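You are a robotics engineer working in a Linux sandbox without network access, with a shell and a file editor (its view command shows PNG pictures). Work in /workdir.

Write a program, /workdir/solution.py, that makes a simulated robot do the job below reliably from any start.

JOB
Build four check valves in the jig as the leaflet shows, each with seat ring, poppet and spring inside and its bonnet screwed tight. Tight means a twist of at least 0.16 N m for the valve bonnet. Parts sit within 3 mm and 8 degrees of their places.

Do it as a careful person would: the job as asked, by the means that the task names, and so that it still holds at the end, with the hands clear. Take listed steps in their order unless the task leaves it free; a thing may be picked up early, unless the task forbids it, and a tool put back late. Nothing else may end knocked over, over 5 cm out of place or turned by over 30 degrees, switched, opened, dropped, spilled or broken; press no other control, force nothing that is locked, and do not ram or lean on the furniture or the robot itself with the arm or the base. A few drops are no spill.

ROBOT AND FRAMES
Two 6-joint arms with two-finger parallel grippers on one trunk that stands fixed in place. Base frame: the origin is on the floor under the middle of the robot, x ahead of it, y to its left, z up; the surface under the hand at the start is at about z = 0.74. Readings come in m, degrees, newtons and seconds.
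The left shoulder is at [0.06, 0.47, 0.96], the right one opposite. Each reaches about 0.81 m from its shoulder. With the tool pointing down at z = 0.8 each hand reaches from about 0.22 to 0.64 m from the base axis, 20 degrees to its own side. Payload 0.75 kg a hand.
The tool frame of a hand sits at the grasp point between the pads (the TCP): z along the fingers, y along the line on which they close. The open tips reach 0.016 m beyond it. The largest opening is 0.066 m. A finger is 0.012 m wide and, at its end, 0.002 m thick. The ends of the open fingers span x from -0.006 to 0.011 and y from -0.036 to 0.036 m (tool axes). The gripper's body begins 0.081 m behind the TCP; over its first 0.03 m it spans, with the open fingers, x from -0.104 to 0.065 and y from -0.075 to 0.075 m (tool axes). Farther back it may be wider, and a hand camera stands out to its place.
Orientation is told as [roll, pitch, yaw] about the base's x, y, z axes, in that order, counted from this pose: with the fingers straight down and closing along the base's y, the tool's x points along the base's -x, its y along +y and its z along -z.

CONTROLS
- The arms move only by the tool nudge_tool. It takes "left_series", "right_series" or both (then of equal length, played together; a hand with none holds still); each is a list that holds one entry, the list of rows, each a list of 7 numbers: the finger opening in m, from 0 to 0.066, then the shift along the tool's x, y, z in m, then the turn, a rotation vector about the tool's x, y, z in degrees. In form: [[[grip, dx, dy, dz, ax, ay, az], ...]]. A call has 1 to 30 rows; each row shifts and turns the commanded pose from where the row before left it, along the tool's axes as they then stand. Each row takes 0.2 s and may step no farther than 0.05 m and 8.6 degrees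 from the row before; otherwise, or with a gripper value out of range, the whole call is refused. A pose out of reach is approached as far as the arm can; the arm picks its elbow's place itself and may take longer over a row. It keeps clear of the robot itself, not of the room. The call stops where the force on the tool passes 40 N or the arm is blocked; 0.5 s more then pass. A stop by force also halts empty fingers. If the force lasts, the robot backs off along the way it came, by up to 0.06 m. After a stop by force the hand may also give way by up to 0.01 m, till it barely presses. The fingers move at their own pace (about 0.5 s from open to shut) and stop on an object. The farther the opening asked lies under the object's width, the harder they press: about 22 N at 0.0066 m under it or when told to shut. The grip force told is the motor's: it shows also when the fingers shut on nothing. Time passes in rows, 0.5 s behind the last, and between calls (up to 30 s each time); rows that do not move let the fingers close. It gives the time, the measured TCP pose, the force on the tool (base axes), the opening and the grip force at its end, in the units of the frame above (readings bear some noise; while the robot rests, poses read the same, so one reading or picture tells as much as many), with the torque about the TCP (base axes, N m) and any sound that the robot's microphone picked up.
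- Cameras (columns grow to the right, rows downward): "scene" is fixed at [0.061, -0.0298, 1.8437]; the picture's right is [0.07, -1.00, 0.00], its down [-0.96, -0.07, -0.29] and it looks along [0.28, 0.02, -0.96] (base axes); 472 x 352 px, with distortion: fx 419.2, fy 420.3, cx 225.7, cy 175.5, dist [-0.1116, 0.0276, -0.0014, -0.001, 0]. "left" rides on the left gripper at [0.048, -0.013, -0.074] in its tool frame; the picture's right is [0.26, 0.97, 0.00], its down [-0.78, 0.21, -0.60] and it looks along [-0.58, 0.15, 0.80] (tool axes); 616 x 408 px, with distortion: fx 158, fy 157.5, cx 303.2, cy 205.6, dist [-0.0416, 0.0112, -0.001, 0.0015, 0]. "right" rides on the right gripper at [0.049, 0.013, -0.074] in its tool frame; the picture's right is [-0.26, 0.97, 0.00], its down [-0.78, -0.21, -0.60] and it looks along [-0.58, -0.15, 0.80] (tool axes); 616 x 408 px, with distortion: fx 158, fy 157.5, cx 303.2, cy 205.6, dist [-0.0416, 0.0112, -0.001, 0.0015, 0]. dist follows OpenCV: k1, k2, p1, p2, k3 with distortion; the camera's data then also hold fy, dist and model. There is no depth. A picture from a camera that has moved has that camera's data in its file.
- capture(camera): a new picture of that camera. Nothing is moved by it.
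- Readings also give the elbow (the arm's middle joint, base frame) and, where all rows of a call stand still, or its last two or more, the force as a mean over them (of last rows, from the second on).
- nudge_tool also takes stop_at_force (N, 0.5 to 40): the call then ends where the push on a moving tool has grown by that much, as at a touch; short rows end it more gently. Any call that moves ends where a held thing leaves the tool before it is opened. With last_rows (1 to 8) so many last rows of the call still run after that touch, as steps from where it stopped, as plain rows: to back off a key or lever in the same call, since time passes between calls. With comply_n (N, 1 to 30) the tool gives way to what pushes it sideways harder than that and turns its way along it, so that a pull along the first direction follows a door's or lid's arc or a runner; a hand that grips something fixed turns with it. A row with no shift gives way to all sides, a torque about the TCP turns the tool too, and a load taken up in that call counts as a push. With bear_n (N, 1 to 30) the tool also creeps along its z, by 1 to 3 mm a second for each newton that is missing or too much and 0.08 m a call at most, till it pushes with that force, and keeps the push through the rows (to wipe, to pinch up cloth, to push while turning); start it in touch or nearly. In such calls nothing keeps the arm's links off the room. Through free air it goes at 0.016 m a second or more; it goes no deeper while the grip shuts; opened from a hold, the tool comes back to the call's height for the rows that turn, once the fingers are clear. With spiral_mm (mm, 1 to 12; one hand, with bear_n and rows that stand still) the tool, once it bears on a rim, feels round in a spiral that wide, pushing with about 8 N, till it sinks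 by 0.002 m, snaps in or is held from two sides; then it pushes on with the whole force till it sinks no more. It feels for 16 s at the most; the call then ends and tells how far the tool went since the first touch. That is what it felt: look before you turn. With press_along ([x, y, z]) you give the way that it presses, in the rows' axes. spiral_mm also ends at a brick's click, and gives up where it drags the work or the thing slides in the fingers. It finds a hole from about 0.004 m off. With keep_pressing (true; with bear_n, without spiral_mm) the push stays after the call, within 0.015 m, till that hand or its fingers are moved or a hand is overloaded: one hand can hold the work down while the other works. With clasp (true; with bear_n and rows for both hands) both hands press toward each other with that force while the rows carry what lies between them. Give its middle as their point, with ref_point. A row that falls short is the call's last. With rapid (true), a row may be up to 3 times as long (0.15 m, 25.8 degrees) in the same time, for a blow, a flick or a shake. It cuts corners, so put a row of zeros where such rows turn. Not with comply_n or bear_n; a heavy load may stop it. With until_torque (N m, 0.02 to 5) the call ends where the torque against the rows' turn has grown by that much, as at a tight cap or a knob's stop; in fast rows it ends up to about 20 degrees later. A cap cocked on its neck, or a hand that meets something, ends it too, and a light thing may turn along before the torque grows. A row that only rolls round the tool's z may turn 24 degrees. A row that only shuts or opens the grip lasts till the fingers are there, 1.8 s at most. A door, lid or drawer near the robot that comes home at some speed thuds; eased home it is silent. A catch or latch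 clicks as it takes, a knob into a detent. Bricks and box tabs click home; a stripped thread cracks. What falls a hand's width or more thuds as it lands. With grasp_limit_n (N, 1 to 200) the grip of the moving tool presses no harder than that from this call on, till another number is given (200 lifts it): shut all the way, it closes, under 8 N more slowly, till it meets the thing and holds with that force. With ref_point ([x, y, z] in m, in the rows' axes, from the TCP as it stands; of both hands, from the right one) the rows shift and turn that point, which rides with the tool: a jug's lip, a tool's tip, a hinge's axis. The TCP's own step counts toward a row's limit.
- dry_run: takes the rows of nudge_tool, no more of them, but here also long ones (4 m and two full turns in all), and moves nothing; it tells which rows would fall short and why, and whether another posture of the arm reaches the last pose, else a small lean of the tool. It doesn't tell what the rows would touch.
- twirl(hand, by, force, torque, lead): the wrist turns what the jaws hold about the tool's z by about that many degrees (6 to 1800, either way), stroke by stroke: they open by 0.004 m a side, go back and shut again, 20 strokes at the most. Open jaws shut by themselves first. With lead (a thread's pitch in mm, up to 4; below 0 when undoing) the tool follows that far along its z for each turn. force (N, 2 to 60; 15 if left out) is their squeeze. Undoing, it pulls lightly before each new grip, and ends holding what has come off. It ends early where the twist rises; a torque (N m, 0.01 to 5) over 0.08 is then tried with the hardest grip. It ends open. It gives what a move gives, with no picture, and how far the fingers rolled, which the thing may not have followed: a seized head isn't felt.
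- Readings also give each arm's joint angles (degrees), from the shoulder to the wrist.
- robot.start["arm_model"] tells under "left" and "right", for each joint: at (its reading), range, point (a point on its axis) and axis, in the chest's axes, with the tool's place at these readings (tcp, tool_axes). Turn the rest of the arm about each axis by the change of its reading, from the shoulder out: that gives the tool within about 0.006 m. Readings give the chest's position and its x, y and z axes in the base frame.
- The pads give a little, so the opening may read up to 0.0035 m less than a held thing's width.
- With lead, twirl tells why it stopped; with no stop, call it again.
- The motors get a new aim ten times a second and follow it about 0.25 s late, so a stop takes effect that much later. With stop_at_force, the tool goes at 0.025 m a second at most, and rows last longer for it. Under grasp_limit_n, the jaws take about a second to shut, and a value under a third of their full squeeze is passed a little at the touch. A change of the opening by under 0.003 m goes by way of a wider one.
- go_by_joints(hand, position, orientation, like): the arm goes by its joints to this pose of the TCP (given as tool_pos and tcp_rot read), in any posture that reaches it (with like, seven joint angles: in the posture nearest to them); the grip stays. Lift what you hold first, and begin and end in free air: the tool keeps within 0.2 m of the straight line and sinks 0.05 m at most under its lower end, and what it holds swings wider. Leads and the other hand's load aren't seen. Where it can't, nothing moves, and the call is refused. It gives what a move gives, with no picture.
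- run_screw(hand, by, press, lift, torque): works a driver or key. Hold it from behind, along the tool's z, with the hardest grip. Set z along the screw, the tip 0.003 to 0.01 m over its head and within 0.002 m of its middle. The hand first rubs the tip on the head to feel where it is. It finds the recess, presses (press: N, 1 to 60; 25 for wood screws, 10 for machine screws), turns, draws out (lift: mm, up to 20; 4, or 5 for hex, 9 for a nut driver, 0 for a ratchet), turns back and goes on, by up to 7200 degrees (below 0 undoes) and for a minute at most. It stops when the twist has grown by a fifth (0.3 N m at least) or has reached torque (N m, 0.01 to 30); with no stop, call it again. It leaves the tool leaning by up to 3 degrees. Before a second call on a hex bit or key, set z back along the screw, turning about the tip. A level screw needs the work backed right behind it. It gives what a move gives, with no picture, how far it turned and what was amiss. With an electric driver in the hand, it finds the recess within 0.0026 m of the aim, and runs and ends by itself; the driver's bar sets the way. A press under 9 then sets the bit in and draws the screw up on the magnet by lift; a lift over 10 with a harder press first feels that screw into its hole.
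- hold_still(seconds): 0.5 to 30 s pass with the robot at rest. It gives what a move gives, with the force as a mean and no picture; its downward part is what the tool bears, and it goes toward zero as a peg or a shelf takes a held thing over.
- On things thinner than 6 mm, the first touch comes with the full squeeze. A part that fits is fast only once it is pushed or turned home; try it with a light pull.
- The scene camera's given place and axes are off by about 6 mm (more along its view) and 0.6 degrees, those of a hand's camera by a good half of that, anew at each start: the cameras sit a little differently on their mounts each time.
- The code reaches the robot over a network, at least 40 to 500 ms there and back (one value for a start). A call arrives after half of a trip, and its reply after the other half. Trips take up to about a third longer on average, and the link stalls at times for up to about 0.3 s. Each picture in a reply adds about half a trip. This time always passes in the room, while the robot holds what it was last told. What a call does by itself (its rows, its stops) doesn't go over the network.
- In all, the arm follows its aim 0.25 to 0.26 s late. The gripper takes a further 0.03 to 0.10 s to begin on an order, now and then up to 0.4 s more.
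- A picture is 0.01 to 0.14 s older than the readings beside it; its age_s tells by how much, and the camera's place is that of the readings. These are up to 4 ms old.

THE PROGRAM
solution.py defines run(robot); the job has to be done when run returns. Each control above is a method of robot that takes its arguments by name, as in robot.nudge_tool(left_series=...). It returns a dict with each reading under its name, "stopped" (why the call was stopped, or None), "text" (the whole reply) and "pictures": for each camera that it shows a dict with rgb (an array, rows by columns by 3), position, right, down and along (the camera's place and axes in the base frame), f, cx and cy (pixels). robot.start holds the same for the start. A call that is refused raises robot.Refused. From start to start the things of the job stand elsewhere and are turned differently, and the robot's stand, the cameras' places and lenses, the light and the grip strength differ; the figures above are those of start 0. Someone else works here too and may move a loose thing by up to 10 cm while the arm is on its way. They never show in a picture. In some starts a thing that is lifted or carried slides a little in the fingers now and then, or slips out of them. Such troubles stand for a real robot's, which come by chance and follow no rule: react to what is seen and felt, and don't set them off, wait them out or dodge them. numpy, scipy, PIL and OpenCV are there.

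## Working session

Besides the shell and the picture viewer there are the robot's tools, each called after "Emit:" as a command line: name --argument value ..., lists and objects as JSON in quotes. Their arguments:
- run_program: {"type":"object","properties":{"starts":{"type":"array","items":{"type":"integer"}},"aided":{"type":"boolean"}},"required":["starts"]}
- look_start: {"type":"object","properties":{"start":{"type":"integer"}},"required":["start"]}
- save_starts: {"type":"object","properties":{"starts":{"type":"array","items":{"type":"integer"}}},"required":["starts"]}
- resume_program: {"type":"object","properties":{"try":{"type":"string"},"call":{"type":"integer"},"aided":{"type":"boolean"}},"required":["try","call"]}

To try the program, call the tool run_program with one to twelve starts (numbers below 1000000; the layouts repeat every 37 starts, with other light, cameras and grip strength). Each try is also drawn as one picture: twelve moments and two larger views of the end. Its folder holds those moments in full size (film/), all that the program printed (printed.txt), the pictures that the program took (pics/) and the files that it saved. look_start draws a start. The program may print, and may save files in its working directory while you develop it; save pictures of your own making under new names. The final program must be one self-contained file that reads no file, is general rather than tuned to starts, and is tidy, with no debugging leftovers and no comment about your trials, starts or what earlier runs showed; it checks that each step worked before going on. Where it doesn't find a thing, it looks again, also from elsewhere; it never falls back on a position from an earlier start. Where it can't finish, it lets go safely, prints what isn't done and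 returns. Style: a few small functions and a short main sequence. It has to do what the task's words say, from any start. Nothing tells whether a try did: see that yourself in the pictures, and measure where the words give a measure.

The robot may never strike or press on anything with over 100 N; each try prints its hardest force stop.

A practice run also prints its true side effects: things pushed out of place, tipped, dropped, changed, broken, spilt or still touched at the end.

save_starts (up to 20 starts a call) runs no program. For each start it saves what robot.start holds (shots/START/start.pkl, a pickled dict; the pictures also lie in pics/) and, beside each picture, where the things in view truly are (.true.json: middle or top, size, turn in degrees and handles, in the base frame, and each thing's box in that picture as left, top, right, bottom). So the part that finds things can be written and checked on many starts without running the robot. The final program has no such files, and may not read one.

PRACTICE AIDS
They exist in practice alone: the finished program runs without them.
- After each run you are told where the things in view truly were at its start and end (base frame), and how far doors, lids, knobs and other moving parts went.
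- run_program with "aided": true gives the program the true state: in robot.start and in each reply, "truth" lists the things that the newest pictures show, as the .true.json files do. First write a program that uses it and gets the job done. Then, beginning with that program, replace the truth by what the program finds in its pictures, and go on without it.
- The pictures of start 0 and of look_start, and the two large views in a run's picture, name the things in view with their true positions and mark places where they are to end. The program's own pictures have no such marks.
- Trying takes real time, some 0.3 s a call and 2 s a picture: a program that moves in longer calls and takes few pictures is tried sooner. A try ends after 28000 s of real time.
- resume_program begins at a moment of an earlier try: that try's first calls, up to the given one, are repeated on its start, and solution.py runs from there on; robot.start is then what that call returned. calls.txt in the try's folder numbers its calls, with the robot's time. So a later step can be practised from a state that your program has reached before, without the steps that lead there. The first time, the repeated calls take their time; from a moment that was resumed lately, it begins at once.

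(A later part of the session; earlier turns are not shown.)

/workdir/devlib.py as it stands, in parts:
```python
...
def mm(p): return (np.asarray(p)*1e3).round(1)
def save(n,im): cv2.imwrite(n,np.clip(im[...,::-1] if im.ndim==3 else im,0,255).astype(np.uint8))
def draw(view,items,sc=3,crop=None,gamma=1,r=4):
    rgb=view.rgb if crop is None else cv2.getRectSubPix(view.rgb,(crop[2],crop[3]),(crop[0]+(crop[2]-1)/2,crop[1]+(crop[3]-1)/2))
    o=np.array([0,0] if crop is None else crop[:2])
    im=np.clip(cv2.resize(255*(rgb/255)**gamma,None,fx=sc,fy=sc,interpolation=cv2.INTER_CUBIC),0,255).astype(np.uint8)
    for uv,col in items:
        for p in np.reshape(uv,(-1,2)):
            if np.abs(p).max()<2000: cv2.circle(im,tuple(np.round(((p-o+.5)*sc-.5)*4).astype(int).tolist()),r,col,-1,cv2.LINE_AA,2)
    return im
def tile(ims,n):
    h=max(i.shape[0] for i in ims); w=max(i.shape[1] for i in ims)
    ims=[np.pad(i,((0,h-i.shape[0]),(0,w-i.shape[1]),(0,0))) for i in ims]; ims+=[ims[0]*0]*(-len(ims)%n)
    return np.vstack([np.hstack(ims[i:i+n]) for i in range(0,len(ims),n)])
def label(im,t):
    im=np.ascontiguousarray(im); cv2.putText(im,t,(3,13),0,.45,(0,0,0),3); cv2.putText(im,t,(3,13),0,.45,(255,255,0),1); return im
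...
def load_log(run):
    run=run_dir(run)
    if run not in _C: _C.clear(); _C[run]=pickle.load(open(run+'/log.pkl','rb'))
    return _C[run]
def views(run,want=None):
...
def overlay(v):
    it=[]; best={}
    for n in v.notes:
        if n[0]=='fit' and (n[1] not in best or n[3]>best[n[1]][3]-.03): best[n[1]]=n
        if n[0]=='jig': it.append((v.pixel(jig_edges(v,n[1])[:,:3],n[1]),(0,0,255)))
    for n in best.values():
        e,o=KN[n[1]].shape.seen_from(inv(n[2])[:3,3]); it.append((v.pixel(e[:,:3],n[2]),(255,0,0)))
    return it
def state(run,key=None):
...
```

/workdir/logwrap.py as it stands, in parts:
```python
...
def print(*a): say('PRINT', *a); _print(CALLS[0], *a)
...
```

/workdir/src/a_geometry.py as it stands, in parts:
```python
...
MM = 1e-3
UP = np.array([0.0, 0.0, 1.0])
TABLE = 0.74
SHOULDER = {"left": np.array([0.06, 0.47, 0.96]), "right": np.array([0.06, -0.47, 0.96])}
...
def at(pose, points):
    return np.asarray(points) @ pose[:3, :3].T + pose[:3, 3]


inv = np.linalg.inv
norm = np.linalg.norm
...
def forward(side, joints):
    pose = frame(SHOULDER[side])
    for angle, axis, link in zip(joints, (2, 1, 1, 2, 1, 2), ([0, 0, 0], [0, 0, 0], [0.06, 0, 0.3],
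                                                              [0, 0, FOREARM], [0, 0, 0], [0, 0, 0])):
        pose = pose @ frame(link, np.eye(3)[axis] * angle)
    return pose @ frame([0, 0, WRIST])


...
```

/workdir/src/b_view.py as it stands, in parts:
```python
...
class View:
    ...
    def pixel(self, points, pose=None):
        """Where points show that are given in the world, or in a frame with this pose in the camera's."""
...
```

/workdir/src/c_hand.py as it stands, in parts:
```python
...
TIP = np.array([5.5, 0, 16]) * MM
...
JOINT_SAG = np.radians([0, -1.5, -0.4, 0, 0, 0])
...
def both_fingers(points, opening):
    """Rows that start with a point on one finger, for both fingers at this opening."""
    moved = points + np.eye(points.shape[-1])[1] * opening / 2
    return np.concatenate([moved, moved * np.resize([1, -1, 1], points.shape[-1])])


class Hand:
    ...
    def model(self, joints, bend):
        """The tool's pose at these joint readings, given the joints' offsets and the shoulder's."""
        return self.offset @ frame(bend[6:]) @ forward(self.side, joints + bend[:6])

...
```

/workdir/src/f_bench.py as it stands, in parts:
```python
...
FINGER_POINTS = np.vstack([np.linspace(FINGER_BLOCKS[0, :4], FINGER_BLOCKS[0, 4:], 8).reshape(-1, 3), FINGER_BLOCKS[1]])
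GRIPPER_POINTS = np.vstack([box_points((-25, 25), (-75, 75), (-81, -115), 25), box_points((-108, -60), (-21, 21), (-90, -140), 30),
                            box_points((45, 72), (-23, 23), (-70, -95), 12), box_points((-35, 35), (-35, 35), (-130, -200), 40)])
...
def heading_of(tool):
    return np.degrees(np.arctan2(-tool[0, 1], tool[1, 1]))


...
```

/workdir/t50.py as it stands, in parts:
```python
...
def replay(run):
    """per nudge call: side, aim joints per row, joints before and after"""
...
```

View /workdir/v/a.png

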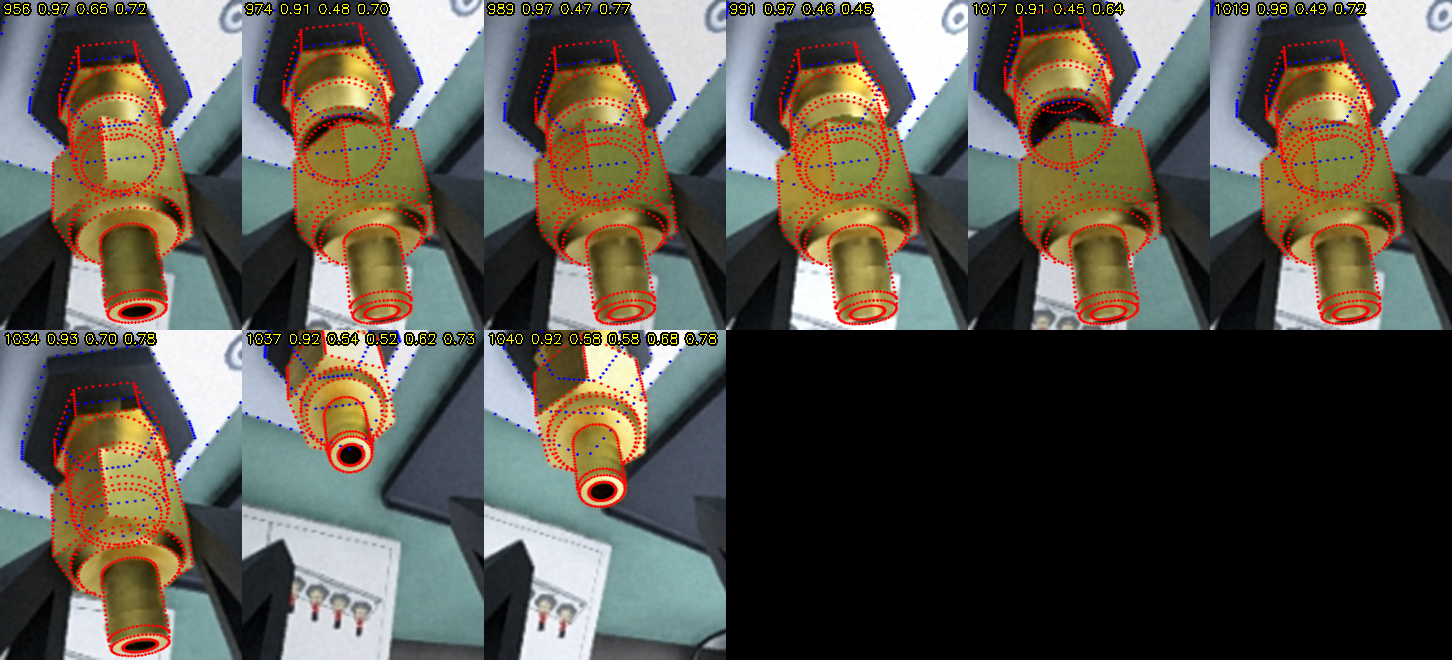

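```bash
cd /workdir && sed -n '/STEP fit spring/,$p' runs/026_start0/log.txt | grep "pick\|loose\|PRINT\|survey\|STEP" | cut -c1-170 | head -30;  grep -A6 "^42[0-9] \|^43[0-9] " runs/026_start5/log.txt | cut -c1-150 | head; grep "pick\|PRINT\|STEP" runs/026_start6/log.txt | cut -c1-120 | sed -n '1,36p'
```

```text
496 STEP fit spring 2 t=817
496  pick spring right (30, np.int64(40)) [447.2 -81.4 742. ] yaw 0.0 tilt 0.0
499    loose [443.1 -86.2 741.6] yaw -0.0 tilt 0.0 0.59 T[-4.1  8.2] z[-12.   9.] tilt 0 yaw 112.0
501    loose [444.4 -84.9 741.4] yaw -0.0 tilt 0.0 0.82 T[-5.4  6.9] z[-12.   9.] tilt 0 yaw 112.0
507    loose [444.7 -84.6 741.1] yaw -0.0 tilt 0.0 0.88 T[-5.7  6.6] z[-12.   9.] tilt 0 yaw 112.0
526 STEP fit spring 1 t=859
526  pick spring right (20, np.int64(15)) [ 697.6 -350.1  742. ] yaw 0.0 tilt 0.0
530    loose [ 698.9 -348.4  740.6] yaw -0.0 tilt 0.0 0.71 T[-1.9 10.4] z[-12.   9.] tilt 0 yaw -63.0
532    loose [ 699.9 -348.   740. ] yaw -0.0 tilt 0.0 0.79 T[-2.9 10. ] z[-12.   9.] tilt 0 yaw -63.0
535    loose [ 700.1 -347.8  739.8] yaw -0.0 tilt 0.0 0.88 T[-3.1  9.8] z[-12.   9.] tilt 0 yaw -63.0
562 STEP fit spring 3 t=917
562  pick spring left (35, np.int64(-65)) [ 290. -192.  740.] yaw -20.1 tilt 0.0
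569 PRINT trying again: the spring is no longer where it was
662 survey [('bonnet', 537, 371), ('bonnet', 397, 121), ('bonnet', 347, 44), ('bonnet', 367, 363), ('spring', 324, -286)] [0, 0, 0, 1, 4]
662  pick spring right (45, np.int64(-25)) [ 323.8 -286.2  742. ] yaw 0.0 tilt 0.0
665    loose [ 324.1 -285.5  742.2] yaw 0.0 tilt 0.0 0.38 T[-3.1  8.5] z[-12.   9.] tilt 0 yaw -176.0
667 PRINT trying again: the spring is no longer where it was
680  pick spring right (45, np.int64(-25)) [ 326. -286.  742.] yaw 0.0 tilt 0.0
683    loose [ 326.  -285.3  741.6] yaw -0.0 tilt 0.0 0.44 T[-5.   8.3] z[-12.   9.] tilt 0 yaw -176.0
685 PRINT trying again: the spring is no longer where it was
689  pick spring right (45, np.int64(-25)) [ 325.  -285.6  742. ] yaw 0.0 tilt 0.0
692    loose [ 324.6 -285.6  742. ] yaw 0.0 tilt 0.0 0.32 T[-3.6  8.6] z[-12.   9.] tilt 0 yaw -176.0
694 PRINT trying again: the spring is no longer where it was
704  pick spring right (45, np.int64(-25)) [ 324.6 -285.4  742. ] yaw 0.0 tilt 0.0
707    loose [ 324.2 -285.5  742.3] yaw 0.0 tilt 0.0 0.35 T[-3.2  8.5] z[-12.   9.] tilt 0 yaw -176.0
709 PRINT trying again: the spring is no longer where it was
713  pick spring right (45, np.int64(-25)) [ 325.4 -285.7  742. ] yaw 0.0 tilt 0.0
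716    loose [ 325.5 -285.9  741.8] yaw 0.0 tilt 0.0 0.41 T[-4.5  8.9] z[-12.   9.] tilt 0 yaw -176.0
718 PRINT trying again: the spring is no longer where it was
728  pick spring right (45, np.int64(-25)) [ 324.7 -285.4  742. ] yaw 0.0 tilt 0.0
420    load [ 0.   0.1 -0.1] change [0.2 0.2 0. ] [ 0.5 -0.3  0. ] 0.70 w 8.6 T[ 1.2 -1.8] z[28. 55.] tilt 1 yaw 124.0
420    target [ 0.3 -0.4] 0.62 jig 0.84 off [0.3 0.3 0.2] AT [-0.1  0.8 30.6]
423    CONFIRM poppet 1 [-0.3 -0.1 22.4] yaw -0.0 tilt 0.0 0.61 T[ 0.7 -2.2] z[22. 48.] tilt 0 yaw 123.0
423 STEP fit poppet 3 t=789
423  pick poppet right (45, np.int64(-15)) [ 587.1 -327.9  742. ] yaw 0.0 tilt 0.0
426    loose [ 591.  -328.2  742. ] yaw 0.0 tilt 0.0 0.65 T[-4.   1.2] z[-8. 18.] tilt 0 yaw -94.0
428 PRINT trying again: the poppet is no longer where it was
432  pick poppet right (45, np.int64(-15)) [ 586.5 -326.9  742. ] yaw 0.0 tilt 0.0
435    loose [ 590.9 -328.1  741.9] yaw -0.0 tilt 0.0 0.60 T[-3.9  1.1] z[-8. 18.] tilt 0 yaw -94.0
437 PRINT trying again: the poppet is no longer where it was
58 STEP clear_behind_jig t=100
58  pick seat ring right (30, np.int64(20)) [609.6 -69.  742. ] yaw 0.0 tilt 0.0
84  pick spring left (35, np.int64(-35)) [605.2  34.6 742. ] yaw 0.0 tilt 0.0
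113 STEP fit body 1 t=194
113  pick body left (25, np.int64(-55)) [401.8 116.  742. ] yaw 20.0 tilt 0.0
140 STEP fit body 0 t=234
140  pick body left (35, np.int64(-5)) [658.6 338.2 742. ] yaw 20.0 tilt 0.0
152 PRINT trying again: the way is out of the left arm's reach
165  pick body left (35, np.int64(10)) [661.  344.4 738. ] yaw 42.0 tilt 0.0
198 STEP fit body 2 t=336
198  pick body left (10, np.int64(-25)) [384.4 308.  742. ] yaw 50.0 tilt 0.0
230 STEP fit body 3 t=384
230  pick body left (10, np.int64(0)) [309.5 362.7 742. ] yaw 50.0 tilt 0.0
259 STEP fit seat ring 1 t=428
259  pick seat ring left (25, np.int64(-50)) [370.  32. 740.] yaw 30.0 tilt 0.0
292 STEP fit seat ring 0 t=473
292  pick seat ring right (20, np.int64(20)) [ 680.3 -264.1  742. ] yaw 0.0 tilt 0.0
329 STEP fit seat ring 2 t=532
329  pick seat ring left (15, np.int64(-60)) [435.6  32.3 742. ] yaw 0.0 tilt 0.0
356 STEP fit seat ring 3 t=573
356  pick seat ring left (10, np.int64(0)) [461.1  99.9 742. ] yaw 0.0 tilt 0.0
381 STEP fit poppet 1 t=604
381  pick poppet left (25, np.int64(-50)) [414.1  -8.9 742. ] yaw 0.0 tilt 0.0
426 STEP fit poppet 0 t=669
426  pick poppet right (15, np.int64(45)) [428.1 -59.  742. ] yaw 0.0 tilt 0.0
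454 STEP fit poppet 2 t=712
454  pick poppet left (15, np.int64(-55)) [381.7 -75.  742. ] yaw 0.0 tilt 0.0
461 PRINT trying again: the poppet is no longer where it was
557  pick poppet left (25, np.int64(-60)) [ 407.5 -103.2  742. ] yaw 0.0 tilt 0.0
563 PRINT trying again: the poppet is no longer where it was
659  pick poppet left (30, np.int64(-75)) [ 407.5 -103.7  742. ] yaw 0.0 tilt 0.0
665 PRINT trying again: the poppet is no longer where it was
761  pick poppet left (25, np.int64(-65)) [ 407.5 -102.8  742. ] yaw 0.0 tilt 0.0
767 PRINT trying again: the poppet is no longer where it was
863  pick poppet left (25, np.int64(-65)) [ 405.6 -103.3  742. ] yaw 0.0 tilt 0.0
869 PRINT trying again: the poppet is no longer where it was
```

```bash
cd /workdir && cat >> devlib.py <<'E'
def crops(items,mode='co',n=6):
    ims=[]
    for run,calls in items:
        for v in views(run,set(calls)):
            it=overlay(v) if 'o' in mode else []
            if 'f' in mode: im=draw(v,it,1,r=2)
            else:
                u=v.pixel(TIP,inv(v.mount)); im=draw(v,it,2.2,(int(u[0])-55,int(u[1])-100,110,130),r=3)
            ims.append(label(im,'%s %d %s'%(run,v.call,' '.join('%.2f'%n[-1] for n in v.notes if n[0] in('fit','jig'))[:30])))
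    save('v/a.png',tile(ims,min(len(ims),n)))
def track_of(run,name,near,rad=.15):
    """print changes in the truth of things of this name"""
    seen={}
    for n,k,r in load_log(run):
        for t in r.get('truth') or []:
            if name in t['name'] and norm(np.array(t['centre'][:2])-near)<rad:
                key=(tuple(np.round(np.array(t['centre'])/.003)),round(t['tilt']/10))
                if key not in seen: seen[key]=1; print(r.get('call'),n,mm(t['centre']),t['tilt'],t['yaw'])
E
python - <<'E'
from devlib import *
crops([('26:0',(665,667,683,685)),('26:5',(426,428)),('26:4',range(640,692))])
track_of('26:6','poppet',(.39,-.09),.04)
E
sed -n '/^640 /,/^700 /p' runs/026_start4/log.txt | cut -c1-150 | head -30
```

```text
None start [382. -75. 753.] 0 -17.0
102 nudge_tool [ 405. -105.  748.] 106 -106.0
```

View /workdir/v/a.png

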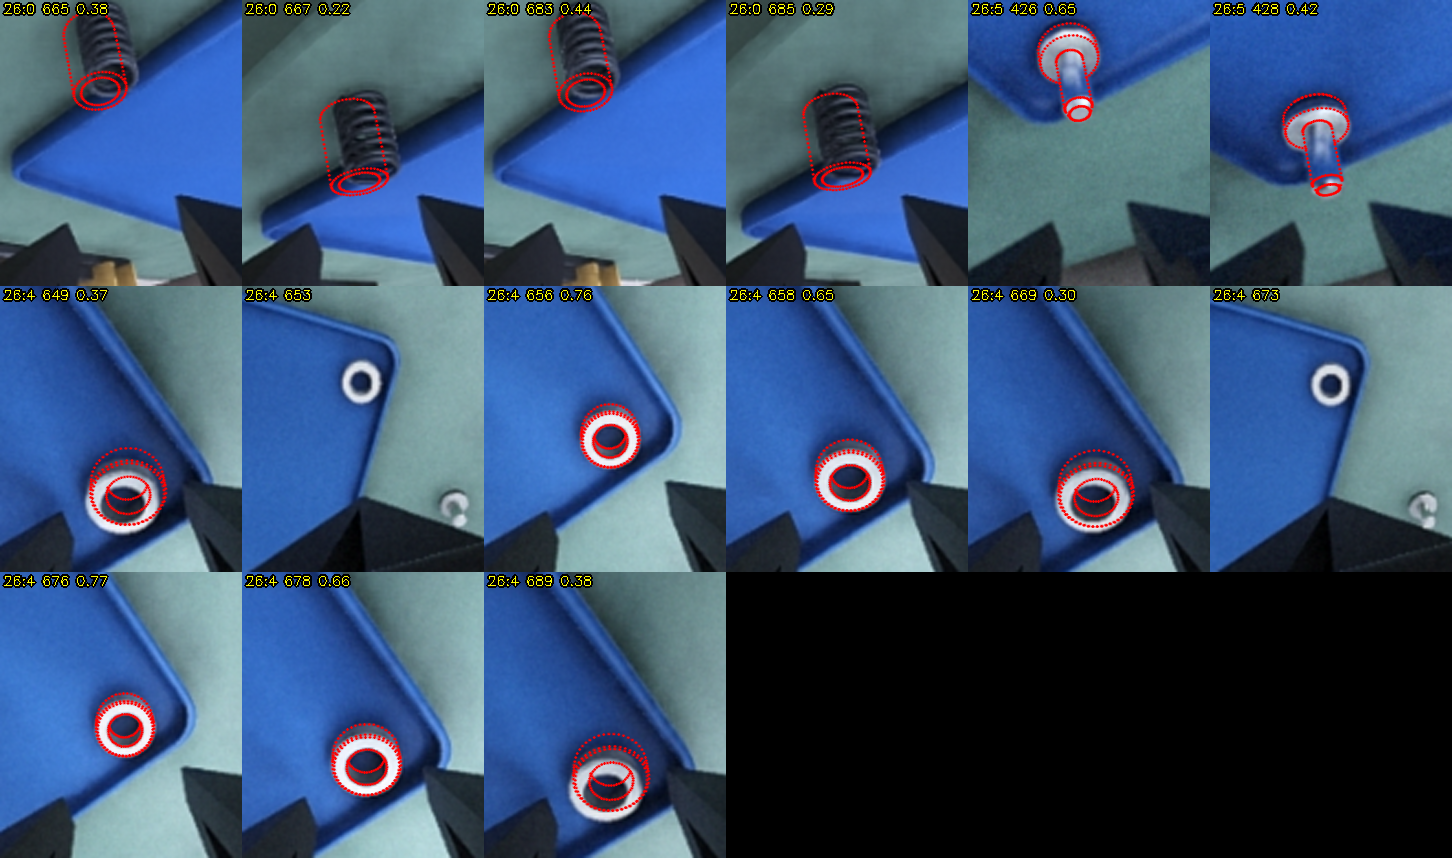

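```bash
cd /workdir && cat > t51.py <<'E'
from t50 import *
run=sys.argv[1]; a,b=int(sys.argv[2]),int(sys.argv[3]); P=np.array(eval(sys.argv[4]))*MM
B=state(run); R=replay(run)
for s,call,A,q0,q1,p,r in R:
    if a<=call<=b:
        h=[x for x in B.hands if x.side==s][0]
        print('call',call,s,'end tip',mm(at(h.model(q1,h.bend),TIP)),'F',r[s+'_force'])
        for q in A[1:]:
            lever=norm((at(forward(s,q),-.1*UP)-SHOULDER[s])[:2])/.5
            pose=h.model(q-JOINT_SAG*[1,lever,1,1,1,1],h.bend)
            F=at(pose,both_fingers(FINGER_POINTS,.014)); G=at(pose,GRIPPER_POINTS); o=''
            for X in (F,G):
                d=norm(X[:,:2]-P,axis=1); m=d<.025
                o+='  near %5.1f low %s'%(d.min()*1e3, mm(X[m,2].min()-TABLE) if m.any() else '-')
            print('   aim tip',mm(at(pose,TIP)),'hd %.0f'%heading_of(pose),np.degrees(q[:3]).round(1),o)
E
python t51.py 26:6 101 104 382,-75; grep survey runs/026_start6/log.txt | head -1 | cut -c1-600
```

```text
call 101 left end tip [511.9 -44.6 791.3] F [16.3, -19.6, -5.8]
   aim tip [601.8  35.  755.5] hd -35 [-39.3  61.1  47.3]   near 170.1 low -  near 143.5 low -
   aim tip [602.9  34.  764.1] hd -35 [-39.2  60.2  47.4]   near 170.3 low -  near 143.6 low -
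   aim tip [603.9  33.  772.6] hd -35 [-39.2  59.4  47.5]   near 170.4 low -  near 143.6 low -
   aim tip [605.   32.1 781.2] hd -35 [-39.2  58.7  47.6]   near 170.6 low -  near 143.7 low -
   aim tip [604.7  32.2 793.7] hd -35 [-39.2  57.3  47.7]   near 170.5 low -  near 143.6 low -
   aim tip [596.3  23.7 794.7] hd -36 [-40.2  56.8  48.7]   near 159.5 low -  near 133.0 low -
   aim tip [588.6  17.3 795.1] hd -37 [-41.   56.2  49.8]   near 150.3 low -  near 124.2 low -
   aim tip [580.7  10.8 799.7] hd -38 [-41.9  55.3  50.6]   near 141.0 low -  near 115.3 low -
   aim tip [572.9   4.5 804.3] hd -39 [-42.7  54.5  51.4]   near 131.8 low -  near 106.6 low -
   aim tip [565.3  -2.1 804.3] hd -39 [-43.5  54.2  52.1]   near 122.7 low -  near  98.0 low -
   aim tip [557.6  -8.6 804.2] hd -40 [-44.3  53.9  52.7]   near 113.6 low -  near  89.4 low -
   aim tip [549.9 -15.1 804.2] hd -41 [-45.2  53.6  53.2]   near 104.5 low -  near  80.7 low -
   aim tip [542.2 -21.5 804.2] hd -42 [-46.   53.4  53.6]   near  95.4 low -  near  71.9 low -
   aim tip [534.6 -28.  804.2] hd -43 [-46.9  53.2  54. ]   near  86.4 low -  near  63.3 low -
   aim tip [526.9 -34.5 804.1] hd -44 [-47.7  53.1  54.2]   near  77.3 low -  near  54.4 low -
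   aim tip [519.2 -41.  804.1] hd -44 [-48.5  53.   54.4]   near  68.3 low -  near  45.3 low -
   aim tip [511.4 -47.5 804.1] hd -45 [-49.4  53.   54.5]   near  59.3 low -  near  36.3 low -
call 102 left end tip [ 387.9 -104.4  779.8] F [11.4, -19.1, -6.2]
   aim tip [508.3 -47.7 796. ] hd -45 [-49.6  53.6  54.6]   near  57.3 low -  near  34.3 low -
   aim tip [505.1 -47.7 788. ] hd -46 [-49.8  54.3  54.6]   near  55.3 low -  near  32.3 low -
   aim tip [501.9 -47.8 780. ] hd -46 [-50.   55.   54.5]   near  53.3 low -  near  30.1 low -
   aim tip [498.7 -47.9 771.9] hd -46 [-50.2  55.7  54.4]   near  51.5 low -  near  27.7 low -
   aim tip [489.9 -53.  767.2] hd -47 [-51.1  56.1  54.4]   near  43.6 low -  near  18.6 low 97.5
   aim tip [482.8 -60.1 768.5] hd -48 [-51.9  56.1  54.2]   near  35.2 low -  near   9.5 low 98.6
   aim tip [476.1 -67.8 770.6] hd -48 [-52.8  56.2  53.7]   near  27.1 low -  near   1.8 low 100.3
   aim tip [468.5 -74.3 770.7] hd -49 [-53.6  56.3  53.4]   near  20.6 low 92.7  near   9.5 low 100.4
   aim tip [461.  -80.7 770.7] hd -50 [-54.4  56.5  53. ]   near  16.0 low 69.9  near   7.9 low 100.4
   aim tip [455.  -88.5 796.9] hd -51 [-55.2  53.1  55.6]   near   7.3 low 89.1  near   3.8 low 123.6
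   aim tip [445.5 -91.1 791.5] hd -52 [-56.   52.8  57.3]   near   4.2 low 78.0  near   5.5 low 118.2
   aim tip [435.8 -93.6 785.9] hd -53 [-56.8  52.6  58.9]   near   3.2 low 66.8  near   7.2 low 127.4
   aim tip [426.  -96.2 780.3] hd -53 [-57.6  52.5  60.4]   near   8.7 low 55.6  near   2.1 low 121.8
   aim tip [416.2 -98.6 785.6] hd -54 [-58.4  51.2  61.8]   near   1.5 low 55.2  near   6.8 low 127.1
   aim tip [ 406.4 -101.   790.8] hd -55 [-59.2  50.   63.2]   near   7.9 low 60.4  near   5.8 low 132.3
   aim tip [ 396.7 -103.5  790.7] hd -56 [-60.1  49.4  64.4]   near   8.3 low 54.5  near   3.8 low 132.2
   aim tip [ 386.8 -106.   790.6] hd -57 [-60.9  48.9  65.5]   near   2.9 low 54.4  near   9.1 low 146.8
call 103 left end tip [ 290.  -126.5  762.4] F [1.5, -4.2, 4.5]
   aim tip [ 384.3 -106.7  790.5] hd -57 [-61.1  48.7  65.8]   near   4.8 low 54.3  near   6.7 low 146.7
   aim tip [ 381.9 -107.3  790.5] hd -57 [-61.4  48.6  66. ]   near   6.3 low 54.3  near   4.4 low 146.7
   aim tip [ 379.3 -108.   790.5] hd -57 [-61.6  48.5  66.3]   near   4.1 low 54.4  near   2.2 low 146.8
   aim tip [ 376.9 -108.6  790.5] hd -58 [-61.8  48.4  66.5]   near   2.5 low 54.4  near   1.5 low 146.8
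   aim tip [ 366.9 -110.3  789.1] hd -59 [-62.6  48.   67.6]   near   9.1 low 52.9  near  10.2 low 145.4
   aim tip [ 357.2 -112.8  789. ] hd -59 [-63.5  47.5  68.5]   near   6.8 low 58.5  near  15.7 low 145.3
   aim tip [ 347.6 -115.2  788.8] hd -60 [-64.3  47.1  69.4]   near  13.3 low 99.2  near  14.6 low 145.1
   aim tip [ 337.9 -117.7  788.8] hd -61 [-65.2  46.8  70.1]   near  22.3 low 120.1  near  18.8 low 145.1
   aim tip [ 328.1 -120.2  788.7] hd -62 [-66.1  46.4  70.8]   near  31.8 low -  near  19.0 low 145.1
   aim tip [ 318.4 -122.7  788.6] hd -63 [-67.   46.1  71.4]   near  41.3 low -  near  19.4 low 145.0
   aim tip [ 308.7 -125.2  788.5] hd -64 [-67.9  45.9  72. ]   near  51.0 low -  near  23.9 low 144.9
   aim tip [ 295.6 -119.   751.5] hd -64 [-68.8  49.1  72.5]   near  60.7 low -  near  33.7 low -
   aim tip [ 286.  -121.3  745.5] hd -65 [-69.7  49.5  72.9]   near  70.4 low -  near  41.1 low -
call 104 left end tip [ 289.9 -127.   764.7] F [-1.8, 1.1, -5.9]
   aim tip [ 287.9 -124.3  754.6] hd -65 [-69.6  48.8  72.7]   near  69.5 low -  near  39.3 low -
   aim tip [ 289.8 -127.2  763.6] hd -65 [-69.5  48.1  72.6]   near  68.7 low -  near  37.7 low -
   aim tip [ 291.8 -130.1  772.7] hd -65 [-69.4  47.4  72.3]   near  68.0 low -  near  36.0 low -
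   aim tip [ 293.7 -133.   781.8] hd -65 [-69.3  46.7  72.1]   near  67.3 low -  near  34.3 low -
   aim tip [ 293.7 -133.   781.8] hd -65 [-69.3  46.7  72.1]   near  67.3 low -  near  34.3 low -
58 survey [('seat ring', 680, -264), ('seat ring', 436, 32), ('seat ring', 610, -69), ('poppet', 428, -59), ('poppet', 382, -75), ('poppet', 390, -363), ('poppet', 414, -9), ('bonnet', 445, 232), ('spring', 334, -355), ('spring', 736, -283), ('body', 384, 308), ('body', 659, 338), ('body', 402, 116), ('spring', 379, -294), ('bonnet', 503, 276), ('bonnet', 453, 334), ('body', 310, 363), ('spring', 605, 35), ('bonnet', 413, 414), ('seat ring', 461, 100)] [4, 4, 4, 4, 4]
```

```bash
cd /workdir && python - <<'E'
from devlib import *
last=None
for n,k,r in load_log('26:6'):
    if 56<r.get('call',0)<104:
        T=[(mm(t['centre']).tolist(),t['tilt']) for t in r.get('truth') or [] if 'poppet' in t['name'] and norm(np.array(t['centre'][:2])-(.39,-.09))<.03]
        if T!=last: print(r['call'],n,T)
        last=T
E
python t51.py 26:6 72 76 382,-75 | grep -v "low -  near.*low -"
```

```text
57 nudge_tool [([382.0, -75.0, 753.0], 0)]
85 nudge_tool []
102 nudge_tool [([405.0, -105.0, 748.0], 106)]
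call 72 right end tip [520.4   6.  784.3] F [15.6, 18.1, -5.0]
call 73 right end tip [388.7  31.1 770.4] F [11.1, 15.2, -6.0]
   aim tip [516.   12.3 793.1] hd 34 [48.3 53.1 55. ]   near  93.1 low -  near  24.1 low 223.5
   aim tip [513.7  13.4 790.9] hd 34 [48.5 53.2 55.1]   near  92.2 low -  near  23.3 low 221.9
   aim tip [511.4  14.4 788.7] hd 34 [48.7 53.3 55.2]   near  91.1 low -  near  22.6 low 220.1
   aim tip [503.6  20.9 789.2] hd 35 [49.5 53.2 55.4]   near  87.8 low -  near  21.5 low 220.8
   aim tip [495.1  23.4 795.8] hd 36 [50.2 51.2 58.3]   near  81.6 low -  near  17.2 low 225.9
   aim tip [485.3  24.2 795.6] hd 38 [50.8 49.9 61. ]   near  74.6 low -  near  16.3 low 225.5
   aim tip [475.6  25.  795.3] hd 39 [51.5 48.6 63.5]   near  68.0 low -  near  15.8 low 116.2
   aim tip [465.8  25.8 795. ] hd 40 [52.1 47.5 65.9]   near  61.9 low -  near  13.6 low 101.7
   aim tip [456.3  26.7 789.5] hd 41 [52.8 47.  68.2]   near  56.8 low -  near   8.0 low 89.1
   aim tip [446.6  27.6 784. ] hd 42 [53.5 46.5 70.3]   near  52.3 low -  near   2.5 low 83.7
   aim tip [436.9  28.4 782.5] hd 43 [54.2 45.7 72.3]   near  45.1 low -  near   5.6 low 82.2
   aim tip [427.1  29.3 780.9] hd 44 [55.  44.9 74.2]   near  38.2 low -  near   8.7 low 80.6
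   aim tip [417.3  30.1 780.6] hd 45 [55.7 44.  76. ]   near  31.9 low -  near  14.2 low 128.6
   aim tip [407.6  31.  780.4] hd 46 [56.5 43.2 77.7]   near  26.7 low -  near  11.5 low 128.3
   aim tip [397.7  31.9 780.2] hd 47 [57.2 42.5 79.4]   near  23.4 low 105.8  near  12.3 low 128.1
   aim tip [388.   32.8 780. ] hd 48 [58.  41.7 81. ]   near  22.7 low 105.6  near   7.8 low 113.3
call 74 right end tip [368.2  32.  764.3] F [8.0, 15.8, -6.1]
   aim tip [385.6  33.  779.4] hd 49 [58.2 41.6 81.3]   near  23.0 low 105.0  near   6.2 low 112.8
   aim tip [383.1  33.2 778.8] hd 49 [58.4 41.5 81.7]   near  23.5 low 104.4  near   4.9 low 112.2
   aim tip [380.6  33.4 778.2] hd 49 [58.6 41.4 82.1]   near  24.1 low 103.8  near   4.1 low 111.5
   aim tip [378.1  33.6 777.6] hd 49 [58.8 41.2 82.5]   near  24.9 low 103.2  near   4.2 low 110.9
   aim tip [368.1  33.5 774.5] hd 50 [59.6 40.8 84.1]   near  28.8 low -  near   4.9 low 107.9
call 75 right end tip [368.4  30.  758.3] F [1.5, 3.3, 4.5]
   aim tip [367.6  30.9 766.7] hd 50 [59.5 41.5 84.2]   near  27.4 low -  near   4.3 low 101.0
   aim tip [367.2  28.4 759. ] hd 50 [59.4 42.3 84.3]   near  26.1 low -  near   4.2 low 94.1
   aim tip [366.7  25.8 751.2] hd 50 [59.3 43.1 84.3]   near  24.8 low 79.4  near   4.0 low 87.1
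   aim tip [366.3  23.3 743.5] hd 50 [59.2 43.9 84.2]   near  23.7 low 72.4  near   2.2 low 80.1
   aim tip [366.3  23.3 743.5] hd 50 [59.2 43.9 84.2]   near  23.7 low 72.4  near   2.2 low 80.1
```

```bash
cd /workdir && python t51.py 26:6 83 90 382,-75 | grep -v "low -  near.*low -" | awk '/call/ || NR%2==0' | head -50; python - <<'E'
from devlib import *
for n,k,r in load_log('26:6'):
    if 82<r.get('call',0)<104:
        print(r['call'],n,list(r['pictures']),len(r['truth']),[mm(t['centre']).tolist() for t in r['truth'] if 'poppet' in t['name']])
E
```

```text
call 83 right end tip [369.1  32.1 745.5] F [0.1, 0.9, -0.6]
   aim tip [367.4  25.6 729.8] hd 50 [59.3 45.7 84. ]   near  24.4 low 57.8  near   3.7 low 65.6
   aim tip [367.4  25.6 729.8] hd 50 [59.3 45.7 84. ]   near  24.4 low 57.8  near   3.7 low 65.6
call 84 right end tip [370.3  32.9 778.5] F [6.1, 11.4, -7.5]
   aim tip [368.2  27.6 738.5] hd 50 [59.4 44.8 84.2]   near  25.1 low -  near   4.1 low 73.4
   aim tip [369.5  31.8 755.7] hd 50 [59.5 42.9 84.5]   near  26.8 low -  near   3.4 low 89.0
   aim tip [369.8  33.1 771.6] hd 50 [59.5 41.  84.7]   near  27.5 low -  near   3.7 low 104.1
   aim tip [369.6  32.9 787.4] hd 50 [59.5 39.1 84.8]   near  27.3 low -  near   3.7 low 119.9
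call 85 right end tip [ 335.5 -307.2  927. ] F [-1.5, 0.5, -8.1]
   aim tip [370.2  33.7 794. ] hd 50 [59.5 38.5 84.6]   near  27.6 low -  near   3.5 low 126.2
   aim tip [371.4  35.5 807.1] hd 50 [59.5 37.2 84.2]   near  28.1 low -  near   3.7 low 138.7
   aim tip [371.8  36.  835.4] hd 50 [59.4 34.3 83.5]   near  28.2 low -  near   3.8 low 166.7
   aim tip [367.5  -4.2 830.2] hd 47 [57.5 30.2 91. ]   near  19.0 low 132.6  near   7.4 low 165.0
   aim tip [363.6 -40.4 829. ] hd 45 [55.5 26.4 97.3]   near   9.9 low 94.0  near  10.9 low 188.3
   aim tip [359.7 -76.4 828. ] hd 42 [ 53.3  22.8 103. ]   near  12.3 low 86.5  near   9.3 low 210.5
   aim tip [ 355.7 -112.2  827.1] hd 39 [ 50.7  19.5 108.1]   near  37.9 low -  near   5.5 low 209.8
call 86 right end tip [ 329.3 -359.4  969.3] F [10.6, 5.2, 0.9]
call 87 right end tip [ 329.9 -361.8  971.3] F [-7.3, -3.4, -7.1]
call 88 left end tip [555.1  95.4 819.2] F [-15.5, 13.0, 0.4]
call 89 left end tip [605.6  36.3 817.8] F [-20.5, 18.2, 0.7]
call 90 left end tip [605.4  35.  801.1] F [7.7, -3.9, 4.3]
83 nudge_tool [] 16 [[414.0, -10.0, 753.0], [382.0, -75.0, 753.0], [429.0, -60.0, 753.0], [388.0, -364.0, 753.0]]
84 nudge_tool [] 16 [[414.0, -10.0, 753.0], [382.0, -75.0, 753.0], [429.0, -60.0, 753.0], [388.0, -364.0, 753.0]]
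85 nudge_tool [] 16 [[414.0, -10.0, 753.0], [432.0, -98.0, 753.0], [429.0, -60.0, 753.0], [388.0, -364.0, 753.0]]
86 nudge_tool [] 16 [[414.0, -10.0, 753.0], [432.0, -98.0, 753.0], [429.0, -60.0, 753.0], [388.0, -364.0, 753.0]]
87 nudge_tool [] 16 [[414.0, -10.0, 753.0], [432.0, -98.0, 753.0], [429.0, -60.0, 753.0], [388.0, -364.0, 753.0]]
88 nudge_tool [] 16 [[414.0, -10.0, 753.0], [432.0, -98.0, 753.0], [429.0, -60.0, 753.0], [388.0, -364.0, 753.0]]
89 nudge_tool [] 16 [[414.0, -10.0, 753.0], [432.0, -98.0, 753.0], [429.0, -60.0, 753.0], [388.0, -364.0, 753.0]]
90 nudge_tool [] 16 [[414.0, -10.0, 753.0], [432.0, -98.0, 753.0], [429.0, -60.0, 753.0], [388.0, -364.0, 753.0]]
91 capture ['left'] 16 [[414.0, -10.0, 753.0], [432.0, -98.0, 753.0], [429.0, -60.0, 753.0], [388.0, -364.0, 753.0]]
92 nudge_tool [] 16 [[414.0, -10.0, 753.0], [432.0, -98.0, 753.0], [429.0, -60.0, 753.0], [388.0, -364.0, 753.0]]
93 capture ['left'] 16 [[414.0, -10.0, 753.0], [432.0, -98.0, 753.0], [429.0, -60.0, 753.0], [388.0, -364.0, 753.0]]
94 nudge_tool [] 16 [[414.0, -10.0, 753.0], [432.0, -98.0, 753.0], [429.0, -60.0, 753.0], [388.0, -364.0, 753.0]]
95 nudge_tool [] 16 [[414.0, -10.0, 753.0], [432.0, -98.0, 753.0], [429.0, -60.0, 753.0], [388.0, -364.0, 753.0]]
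96 nudge_tool [] 16 [[414.0, -10.0, 753.0], [432.0, -98.0, 753.0], [429.0, -60.0, 753.0], [388.0, -364.0, 753.0]]
97 nudge_tool [] 16 [[414.0, -10.0, 753.0], [432.0, -98.0, 753.0], [429.0, -60.0, 753.0], [388.0, -364.0, 753.0]]
98 capture ['left'] 16 [[414.0, -10.0, 753.0], [432.0, -98.0, 753.0], [429.0, -60.0, 753.0], [388.0, -364.0, 753.0]]
99 nudge_tool [] 16 [[414.0, -10.0, 753.0], [432.0, -98.0, 753.0], [429.0, -60.0, 753.0], [388.0, -364.0, 753.0]]
100 capture ['left'] 16 [[414.0, -10.0, 753.0], [432.0, -98.0, 753.0], [429.0, -60.0, 753.0], [388.0, -364.0, 753.0]]
101 nudge_tool [] 16 [[414.0, -10.0, 753.0], [432.0, -98.0, 753.0], [429.0, -60.0, 753.0], [388.0, -364.0, 753.0]]
102 nudge_tool [] 16 [[414.0, -10.0, 753.0], [405.0, -105.0, 748.0], [429.0, -60.0, 753.0], [388.0, -364.0, 753.0]]
103 nudge_tool [] 16 [[414.0, -10.0, 753.0], [405.0, -105.0, 748.0], [429.0, -60.0, 753.0], [388.0, -364.0, 753.0]]
```

```bash
cd /workdir && awk '$1>195 && $1<290' runs/026_start4/log.txt | grep -v "loose\|survey" | cut -c1-150 | head -42; awk '$1>139 && $1<200' runs/026_start6/log.txt | grep -v "loose\|survey\|wiggle" | cut -c1-150 | head -14;  awk '$1>183 && $1<240' runs/026_start3/log.txt | grep -v "loose\|survey\|wiggle" | cut -c1-150 | head -12
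```

```text
196      wiggle [536.3 -85.8 780.9] [-20.4 -15.4   3. ]
197      wiggled (0.004,) [537.1 -84.9 780.4] [19.5 16.6  7.9]
198      wiggle [537.1 -84.9 780.4] [16.7 12.3  9.7]
199      wiggled (0.005,) [537.5 -84.3 779.8] [21.  15.6  9.5]
199    lowered to [ 2.8 -2.6  6.2] [21.  15.6  9.5]
200    load [ 0.  -0.5  0.5] change [ 0.1 -0.1  0.1] [-0.3  0.   0.5] 0.43 w 28.7 T[-13.2   6.4] z[ 2. 54.] tilt 18 yaw 168.0
200    target [0. 0.] 0.43 jig 0.90 off [1.1 0.7 1. ] AT [ 2.7 -2.7  6.5]
202    load [ 0.  -0.2  0.4] change [-0.4  0.3  0.1] [ 0.2  0.5 -0.5] 0.37 w 28.7 T[-11.5   6.7] z[10. 62.] tilt 18 yaw 167.0
202    target [0. 0.] 0.37 jig 0.93 off [1.2 0.7 1. ] AT [-0.7  0.9 15. ]
203    lower from [ 0.3 -0.1 13.8]
208      wiggle [536.5 -85.9 779.9] [-8.7 -5.4  4.4]
209      wiggled (0.004,) [536.9 -84.8 779.2] [17.6 16.   9.7]
211      wiggle [536.8 -84.8 779.3] [-12.  -9.   3.]
212      wiggled (0.004,) [537.  -84.8 778.9] [19.9 16.2  8.4]
213      wiggle [536.9 -84.8 778.9] [19.5 15.8  8.4]
214      wiggled (0.005,) [538.2 -82.8 779. ] [20.5 18.   6.8]
214    lowered to [ 4.6 -3.1  5.6] [20.5 18.   6.8]
215    load [-0.1 -0.2  0.3] change [ 0.1 -0.   0.1] [-0.1 -0.   0.5] 0.27 w 28.7 T[-12.6   5.7] z[ 1. 54.] tilt 22 yaw 168.0
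215    target [0. 0.] 0.27 jig 0.88 off [1.1 0.6 1. ] AT [ 4.5 -3.1  5.7]
217    load [-0.3 -0.2  0.1] change [-0.1  0.   0.2] [-0.2  0.4 -0.1] 0.29 w 28.7 T[-12.4   6.2] z[11. 65.] tilt 23 yaw 167.0
217    target [0. 0.] 0.29 jig 0.89 off [1.1 0.6 0.6] AT [-0.1 -2.  16.4]
220    lower from [ 0.  -0.3 12.7]
224      wiggle [535.8 -86.6 778.7] [-2.6 -1.5  7.1]
225      wiggled (0.004,) [536.7 -84.4 777.1] [19.7 15.6  8. ]
227      wiggle [536.5 -84.6 777.2] [4.3 4.3 6.6]
228      wiggled (0.004,) [537.1 -84.  776.4] [21.5 18.3  7.6]
230      wiggle [537.  -84.3 776.5] [17.8 15.6  8.5]
231      wiggled (0.004,) [537.2 -84.  776. ] [21.  17.9  7.8]
232      wiggle [537.  -84.1 776.2] [ 5.4  6.1 -3.7]
233      wiggled (0.005,) [536.9 -85.7 779.5] [13.8 12.5 -1.2]
233    lowered to [ 1.7 -1.8  6.5] [13.8 12.5 -1.2]
234    load [-0.3 -0.1  0.2] change [-0.2  0.1 -0. ] [0.1 0.5 0.1] 0.29 w 28.7 T[-13.1   5.3] z[ 1. 59.] tilt 36 yaw 166.0
234    target [0. 0.] 0.29 jig 0.94 off [1.1 0.7 0.7] AT [ 1.8 -1.6  6.5]
236    load [-0.4  0.2  0.2] change [-0.2  0.5 -0. ] [ 0.5  0.5 -0.5] 0.24 w 28.7 T[-12.4   5.3] z[ 9. 67.] tilt 37 yaw 166.0
236    target [0. 0.] 0.24 jig 0.92 off [1.1 0.7 0.7] AT [-0.2  0.  14.7]
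240    lower from [ 0.1 -0.2 13.7]
246      wiggle [536.5 -86.2 778.1] [5.3 4.7 5.7]
247      wiggled (0.004,) [537.2 -83.4 776.2] [20.5 17.6  7.7]
249      wiggle [536.8 -85.  777.3] [-11.2  -7.5   3.7]
250      wiggled (0.004,) [537.  -83.4 776.1] [19.8 18.   6.8]
252      wiggle [536.5 -84.7 777.3] [-4.4 -1.8  2.8]
253      wiggled (0.004,) [537.2 -83.6 776.2] [21.8 17.4  7. ]
140    CONFIRM body 1 [-0.2 -0.3 -0. ] yaw -0.2 tilt 0.0 0.61 T[-0.4 -2. ] z[ 0. 40.] tilt 0 yaw 30.0
140 STEP fit body 0 t=234
140  pick body left (35, np.int64(-5)) [658.6 338.2 742. ] yaw 20.0 tilt 0.0
149    load [ 1.   0.1 -1.7] change [-0.9  1.   0.1] [-0.5  0.1  0.4] 0.65 w 28.9 T[ 3.4 -5.6] z[-12.  28.] tilt 0 yaw -138.0
149    gripped 28.9 24.3 [655.5 344.4 743. ]
149  insert 0 -55
152 PRINT trying again: the way is out of the left arm's reach
152  set_down [661.  344.4 738. ] (np.float64(-5.0),)
157    load [ 0.9  0.2 -1.6] change [ 0.1 -0.2 -0.1] [-0.3  0.1 -0.7] 0.68 w 28.9 T[ 3.5 -6.3] z[ 0. 41.] tilt 0 yaw -138.0
157    lower from [ 0.6 -0.  12.4]
163    lowered to [ 1.2 -1.1 -0.4] [-3.4  0.8  3.1]
165  pick body left (35, np.int64(10)) [661.  344.4 738. ] yaw 42.0 tilt 0.0
177    load [ 0.6 -0.1  0.4] change [ 0.3 -0.4  0. ] [-0.7 -0.4  0.1] 0.66 w 29.5 T[ 3.  -5.6] z[-12.  28.] tilt 0 yaw -138.0
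177    gripped 29.5 23.9 [657.  343.8 743.6]
186    CONFIRM body 2 [ 0.  -0.5 -0.5] yaw 0.8 tilt 0.0 0.57 T[ 1.1 -4.7] z[ 0. 40.] tilt 0 yaw 31.0
186 STEP fit body 3 t=347
186  pick body left (45, np.int64(-25)) [754.4 303.2 742. ] yaw 20.0 tilt 0.0
196    load [-0.2  0.2  0.1] change [ 1.5 -1.8  0.3] [0.8 0.3 0.6] 0.65 w 29.5 T[ 2.3 -4.1] z[-11.  29.] tilt 1 yaw 94.0
196    gripped 29.5 21.8 [752.1 302.1 744.9]
196  insert 3 -15
197 PRINT trying again: the way is out of the left arm's reach
197  set_down [757.6 302.1 739.9] (np.float64(-25.0),)
201    load [-0.1  0.1 -0.4] change [-0.3  0.3  0.2] [ 0.1  0.1 -0.1] 0.69 w 29.5 T[ 2.6 -4.8] z[ 1. 42.] tilt 1 yaw 93.0
201    lower from [-0.2 -0.3 13. ]
208    lowered to [ 0.7 -0.7  0.2] [-20.2   1.1   6.5]
210  pick body left (45, np.int64(-25)) [757.6 302.1 739.9] yaw 33.7 tilt 0.0
```

```bash
cd /workdir && awk '$1>140 && $1<197' runs/026_start4/log.txt | grep -v "survey" | cut -c1-150 | tail -28; awk '$1>455 && $1<502' runs/026_start4/log.txt | grep -v "survey\|wiggle" | cut -c1-150 | head -12; python - <<'E'
from devlib import *
crops([('26:4',range(150,236))])
E
```

```text
162      wiggled (0.004,) [539.4 -85.9 783.1] [20.1 15.4  8.2]
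163      wiggle [537.6 -86.5 783.2] [26.4 19.6 -4. ]
164      wiggled (0.005,) [537.3 -82.2 793.8] [15.9 13.2 -1.7]
164    lowered to [ 5.4 -2.8 20.1] [15.9 13.2 -1.7]
165    load [-0.  -0.5  0.8] change [-0.1 -0.4 -0. ] [-0.7  0.   0.5] 0.43 w 28.7 T[-12.7   8.2] z[19. 61.] tilt 2 yaw 171.0
165    target [0. 0.] 0.43 jig 0.93 off [1.1 0.7 0.9] AT [ 5.  -3.2 20.2]
167    load [-0.1 -0.5  0.7] change [ 0.  -0.1  0.1] [-0.3 -0.   0.6] 0.51 w 28.7 T[-12.    8.4] z[13. 53.] tilt 0 yaw 170.0
167    target [0. 0.] 0.51 jig 0.96 off [1.1 0.6 0.9] AT [-1.3  1.4 12.7]
170    lower from [ 0.1 -0.5 13.9]
173      wiggle [535.2 -86.5 782.8] [0.4 1.5 8.9]
174      wiggled (0.004,) [536.3 -85.3 783.1] [14.3 10.9 10.9]
175      wiggle [536.1 -85.5 783. ] [15.3 12.1 11. ]
176      wiggled (0.005,) [536.  -85.9 782.2] [16.3 11.6 10.8]
178      wiggle [535.7 -86.2 782.3] [-8.3 -7.   4.3]
179      wiggled (0.004,) [536.  -85.6 782.1] [16.4 14.2 10.1]
180      wiggle [536.1 -85.8 782. ] [14.8 13.  12. ]
181      wiggled (0.005,) [536.8 -84.6 781.4] [17.9 15.4 11.1]
183      wiggle [536.2 -86.1 781.6] [-23.9 -16.8   2.3]
184      wiggled (0.004,) [537.4 -84.3 781.3] [17.8 15.4  8. ]
185      wiggle [537.2 -84.5 781.4] [-1.6 -0.1 -1.8]
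186      wiggled (0.005,) [537.  -85.3 781.3] [22.1 17.3  2.1]
186    lowered to [ 2.  -2.2  7.6] [22.1 17.3  2.1]
187    load [ 0.  -0.6  0.7] change [ 0.  -0.4  0. ] [-0.7 -0.1  0.7] 0.41 w 28.7 T[-13.    7.4] z[ 5. 53.] tilt 12 yaw 169.0
187    target [0. 0.] 0.41 jig 0.92 off [1.2 0.6 0.8] AT [ 1.7 -2.5  7.6]
189    load [ 0.1 -0.5  0.6] change [-0.3  0.   0. ] [-0.1  0.3  0.1] 0.37 w 28.7 T[-12.6   7. ] z[11. 60.] tilt 12 yaw 169.0
189    target [0. 0.] 0.37 jig 0.95 off [1.1 0.8 0.8] AT [ 0.1  0.8 13.8]
192    lower from [ 0.5  0.  13.6]
196      wiggle [536.3 -85.8 780.9] [-20.4 -15.4   3. ]
462      settle True 7 [0.6 0.2 0.5]
462    lower from [ 0.3 -0.6 13.4]
471    lowered to [ 2.8 -1.6  8.4] [10.4  7.  12.5]
472    load [ 0.1 -0.7 -0.3] change [0.4 0.3 0.1] [ 0.5 -0.9  0.1] 0.38 w 28.4 T[-10.    7.9] z[ 6. 51.] tilt 7 yaw 162.0
472    target [0. 0.] 0.38 jig 0.82 off [0.8 0.4 1.7] AT [ 3.2 -1.5  8.8]
474    load [-0.1 -0.8 -0.3] change [0.4 0.1 0. ] [ 0.5 -0.6  0.7] 0.44 w 28.4 T[-9.9  8.9] z[12. 56.] tilt 6 yaw 163.0
474    target [0. 0.] 0.44 jig 0.89 off [1.3 0.5 1.5] AT [-0.8  0.5 14. ]
475    lower from [ 0.4 -0.  13.8]
484    lowered to [ 0.7 -0.8  8.1] [ 8.1  4.  13.4]
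485    load [-0.  -0.7 -0.4] change [0.  0.3 0. ] [ 0.6 -0.2 -0.2] 0.44 w 28.4 T[-10.6   8.2] z[ 7. 50.] tilt 5 yaw 162.0
485    target [0. 0.] 0.44 jig 0.88 off [0.8 0.4 1.7] AT [ 0.9 -0.1  8.3]
487    load [-0.1 -0.6 -0.5] change [0.2 0.4 0.1] [ 0.9 -0.5 -0.1] 0.45 w 28.4 T[-9.7  8. ] z[12. 56.] tilt 5 yaw 162.0
```

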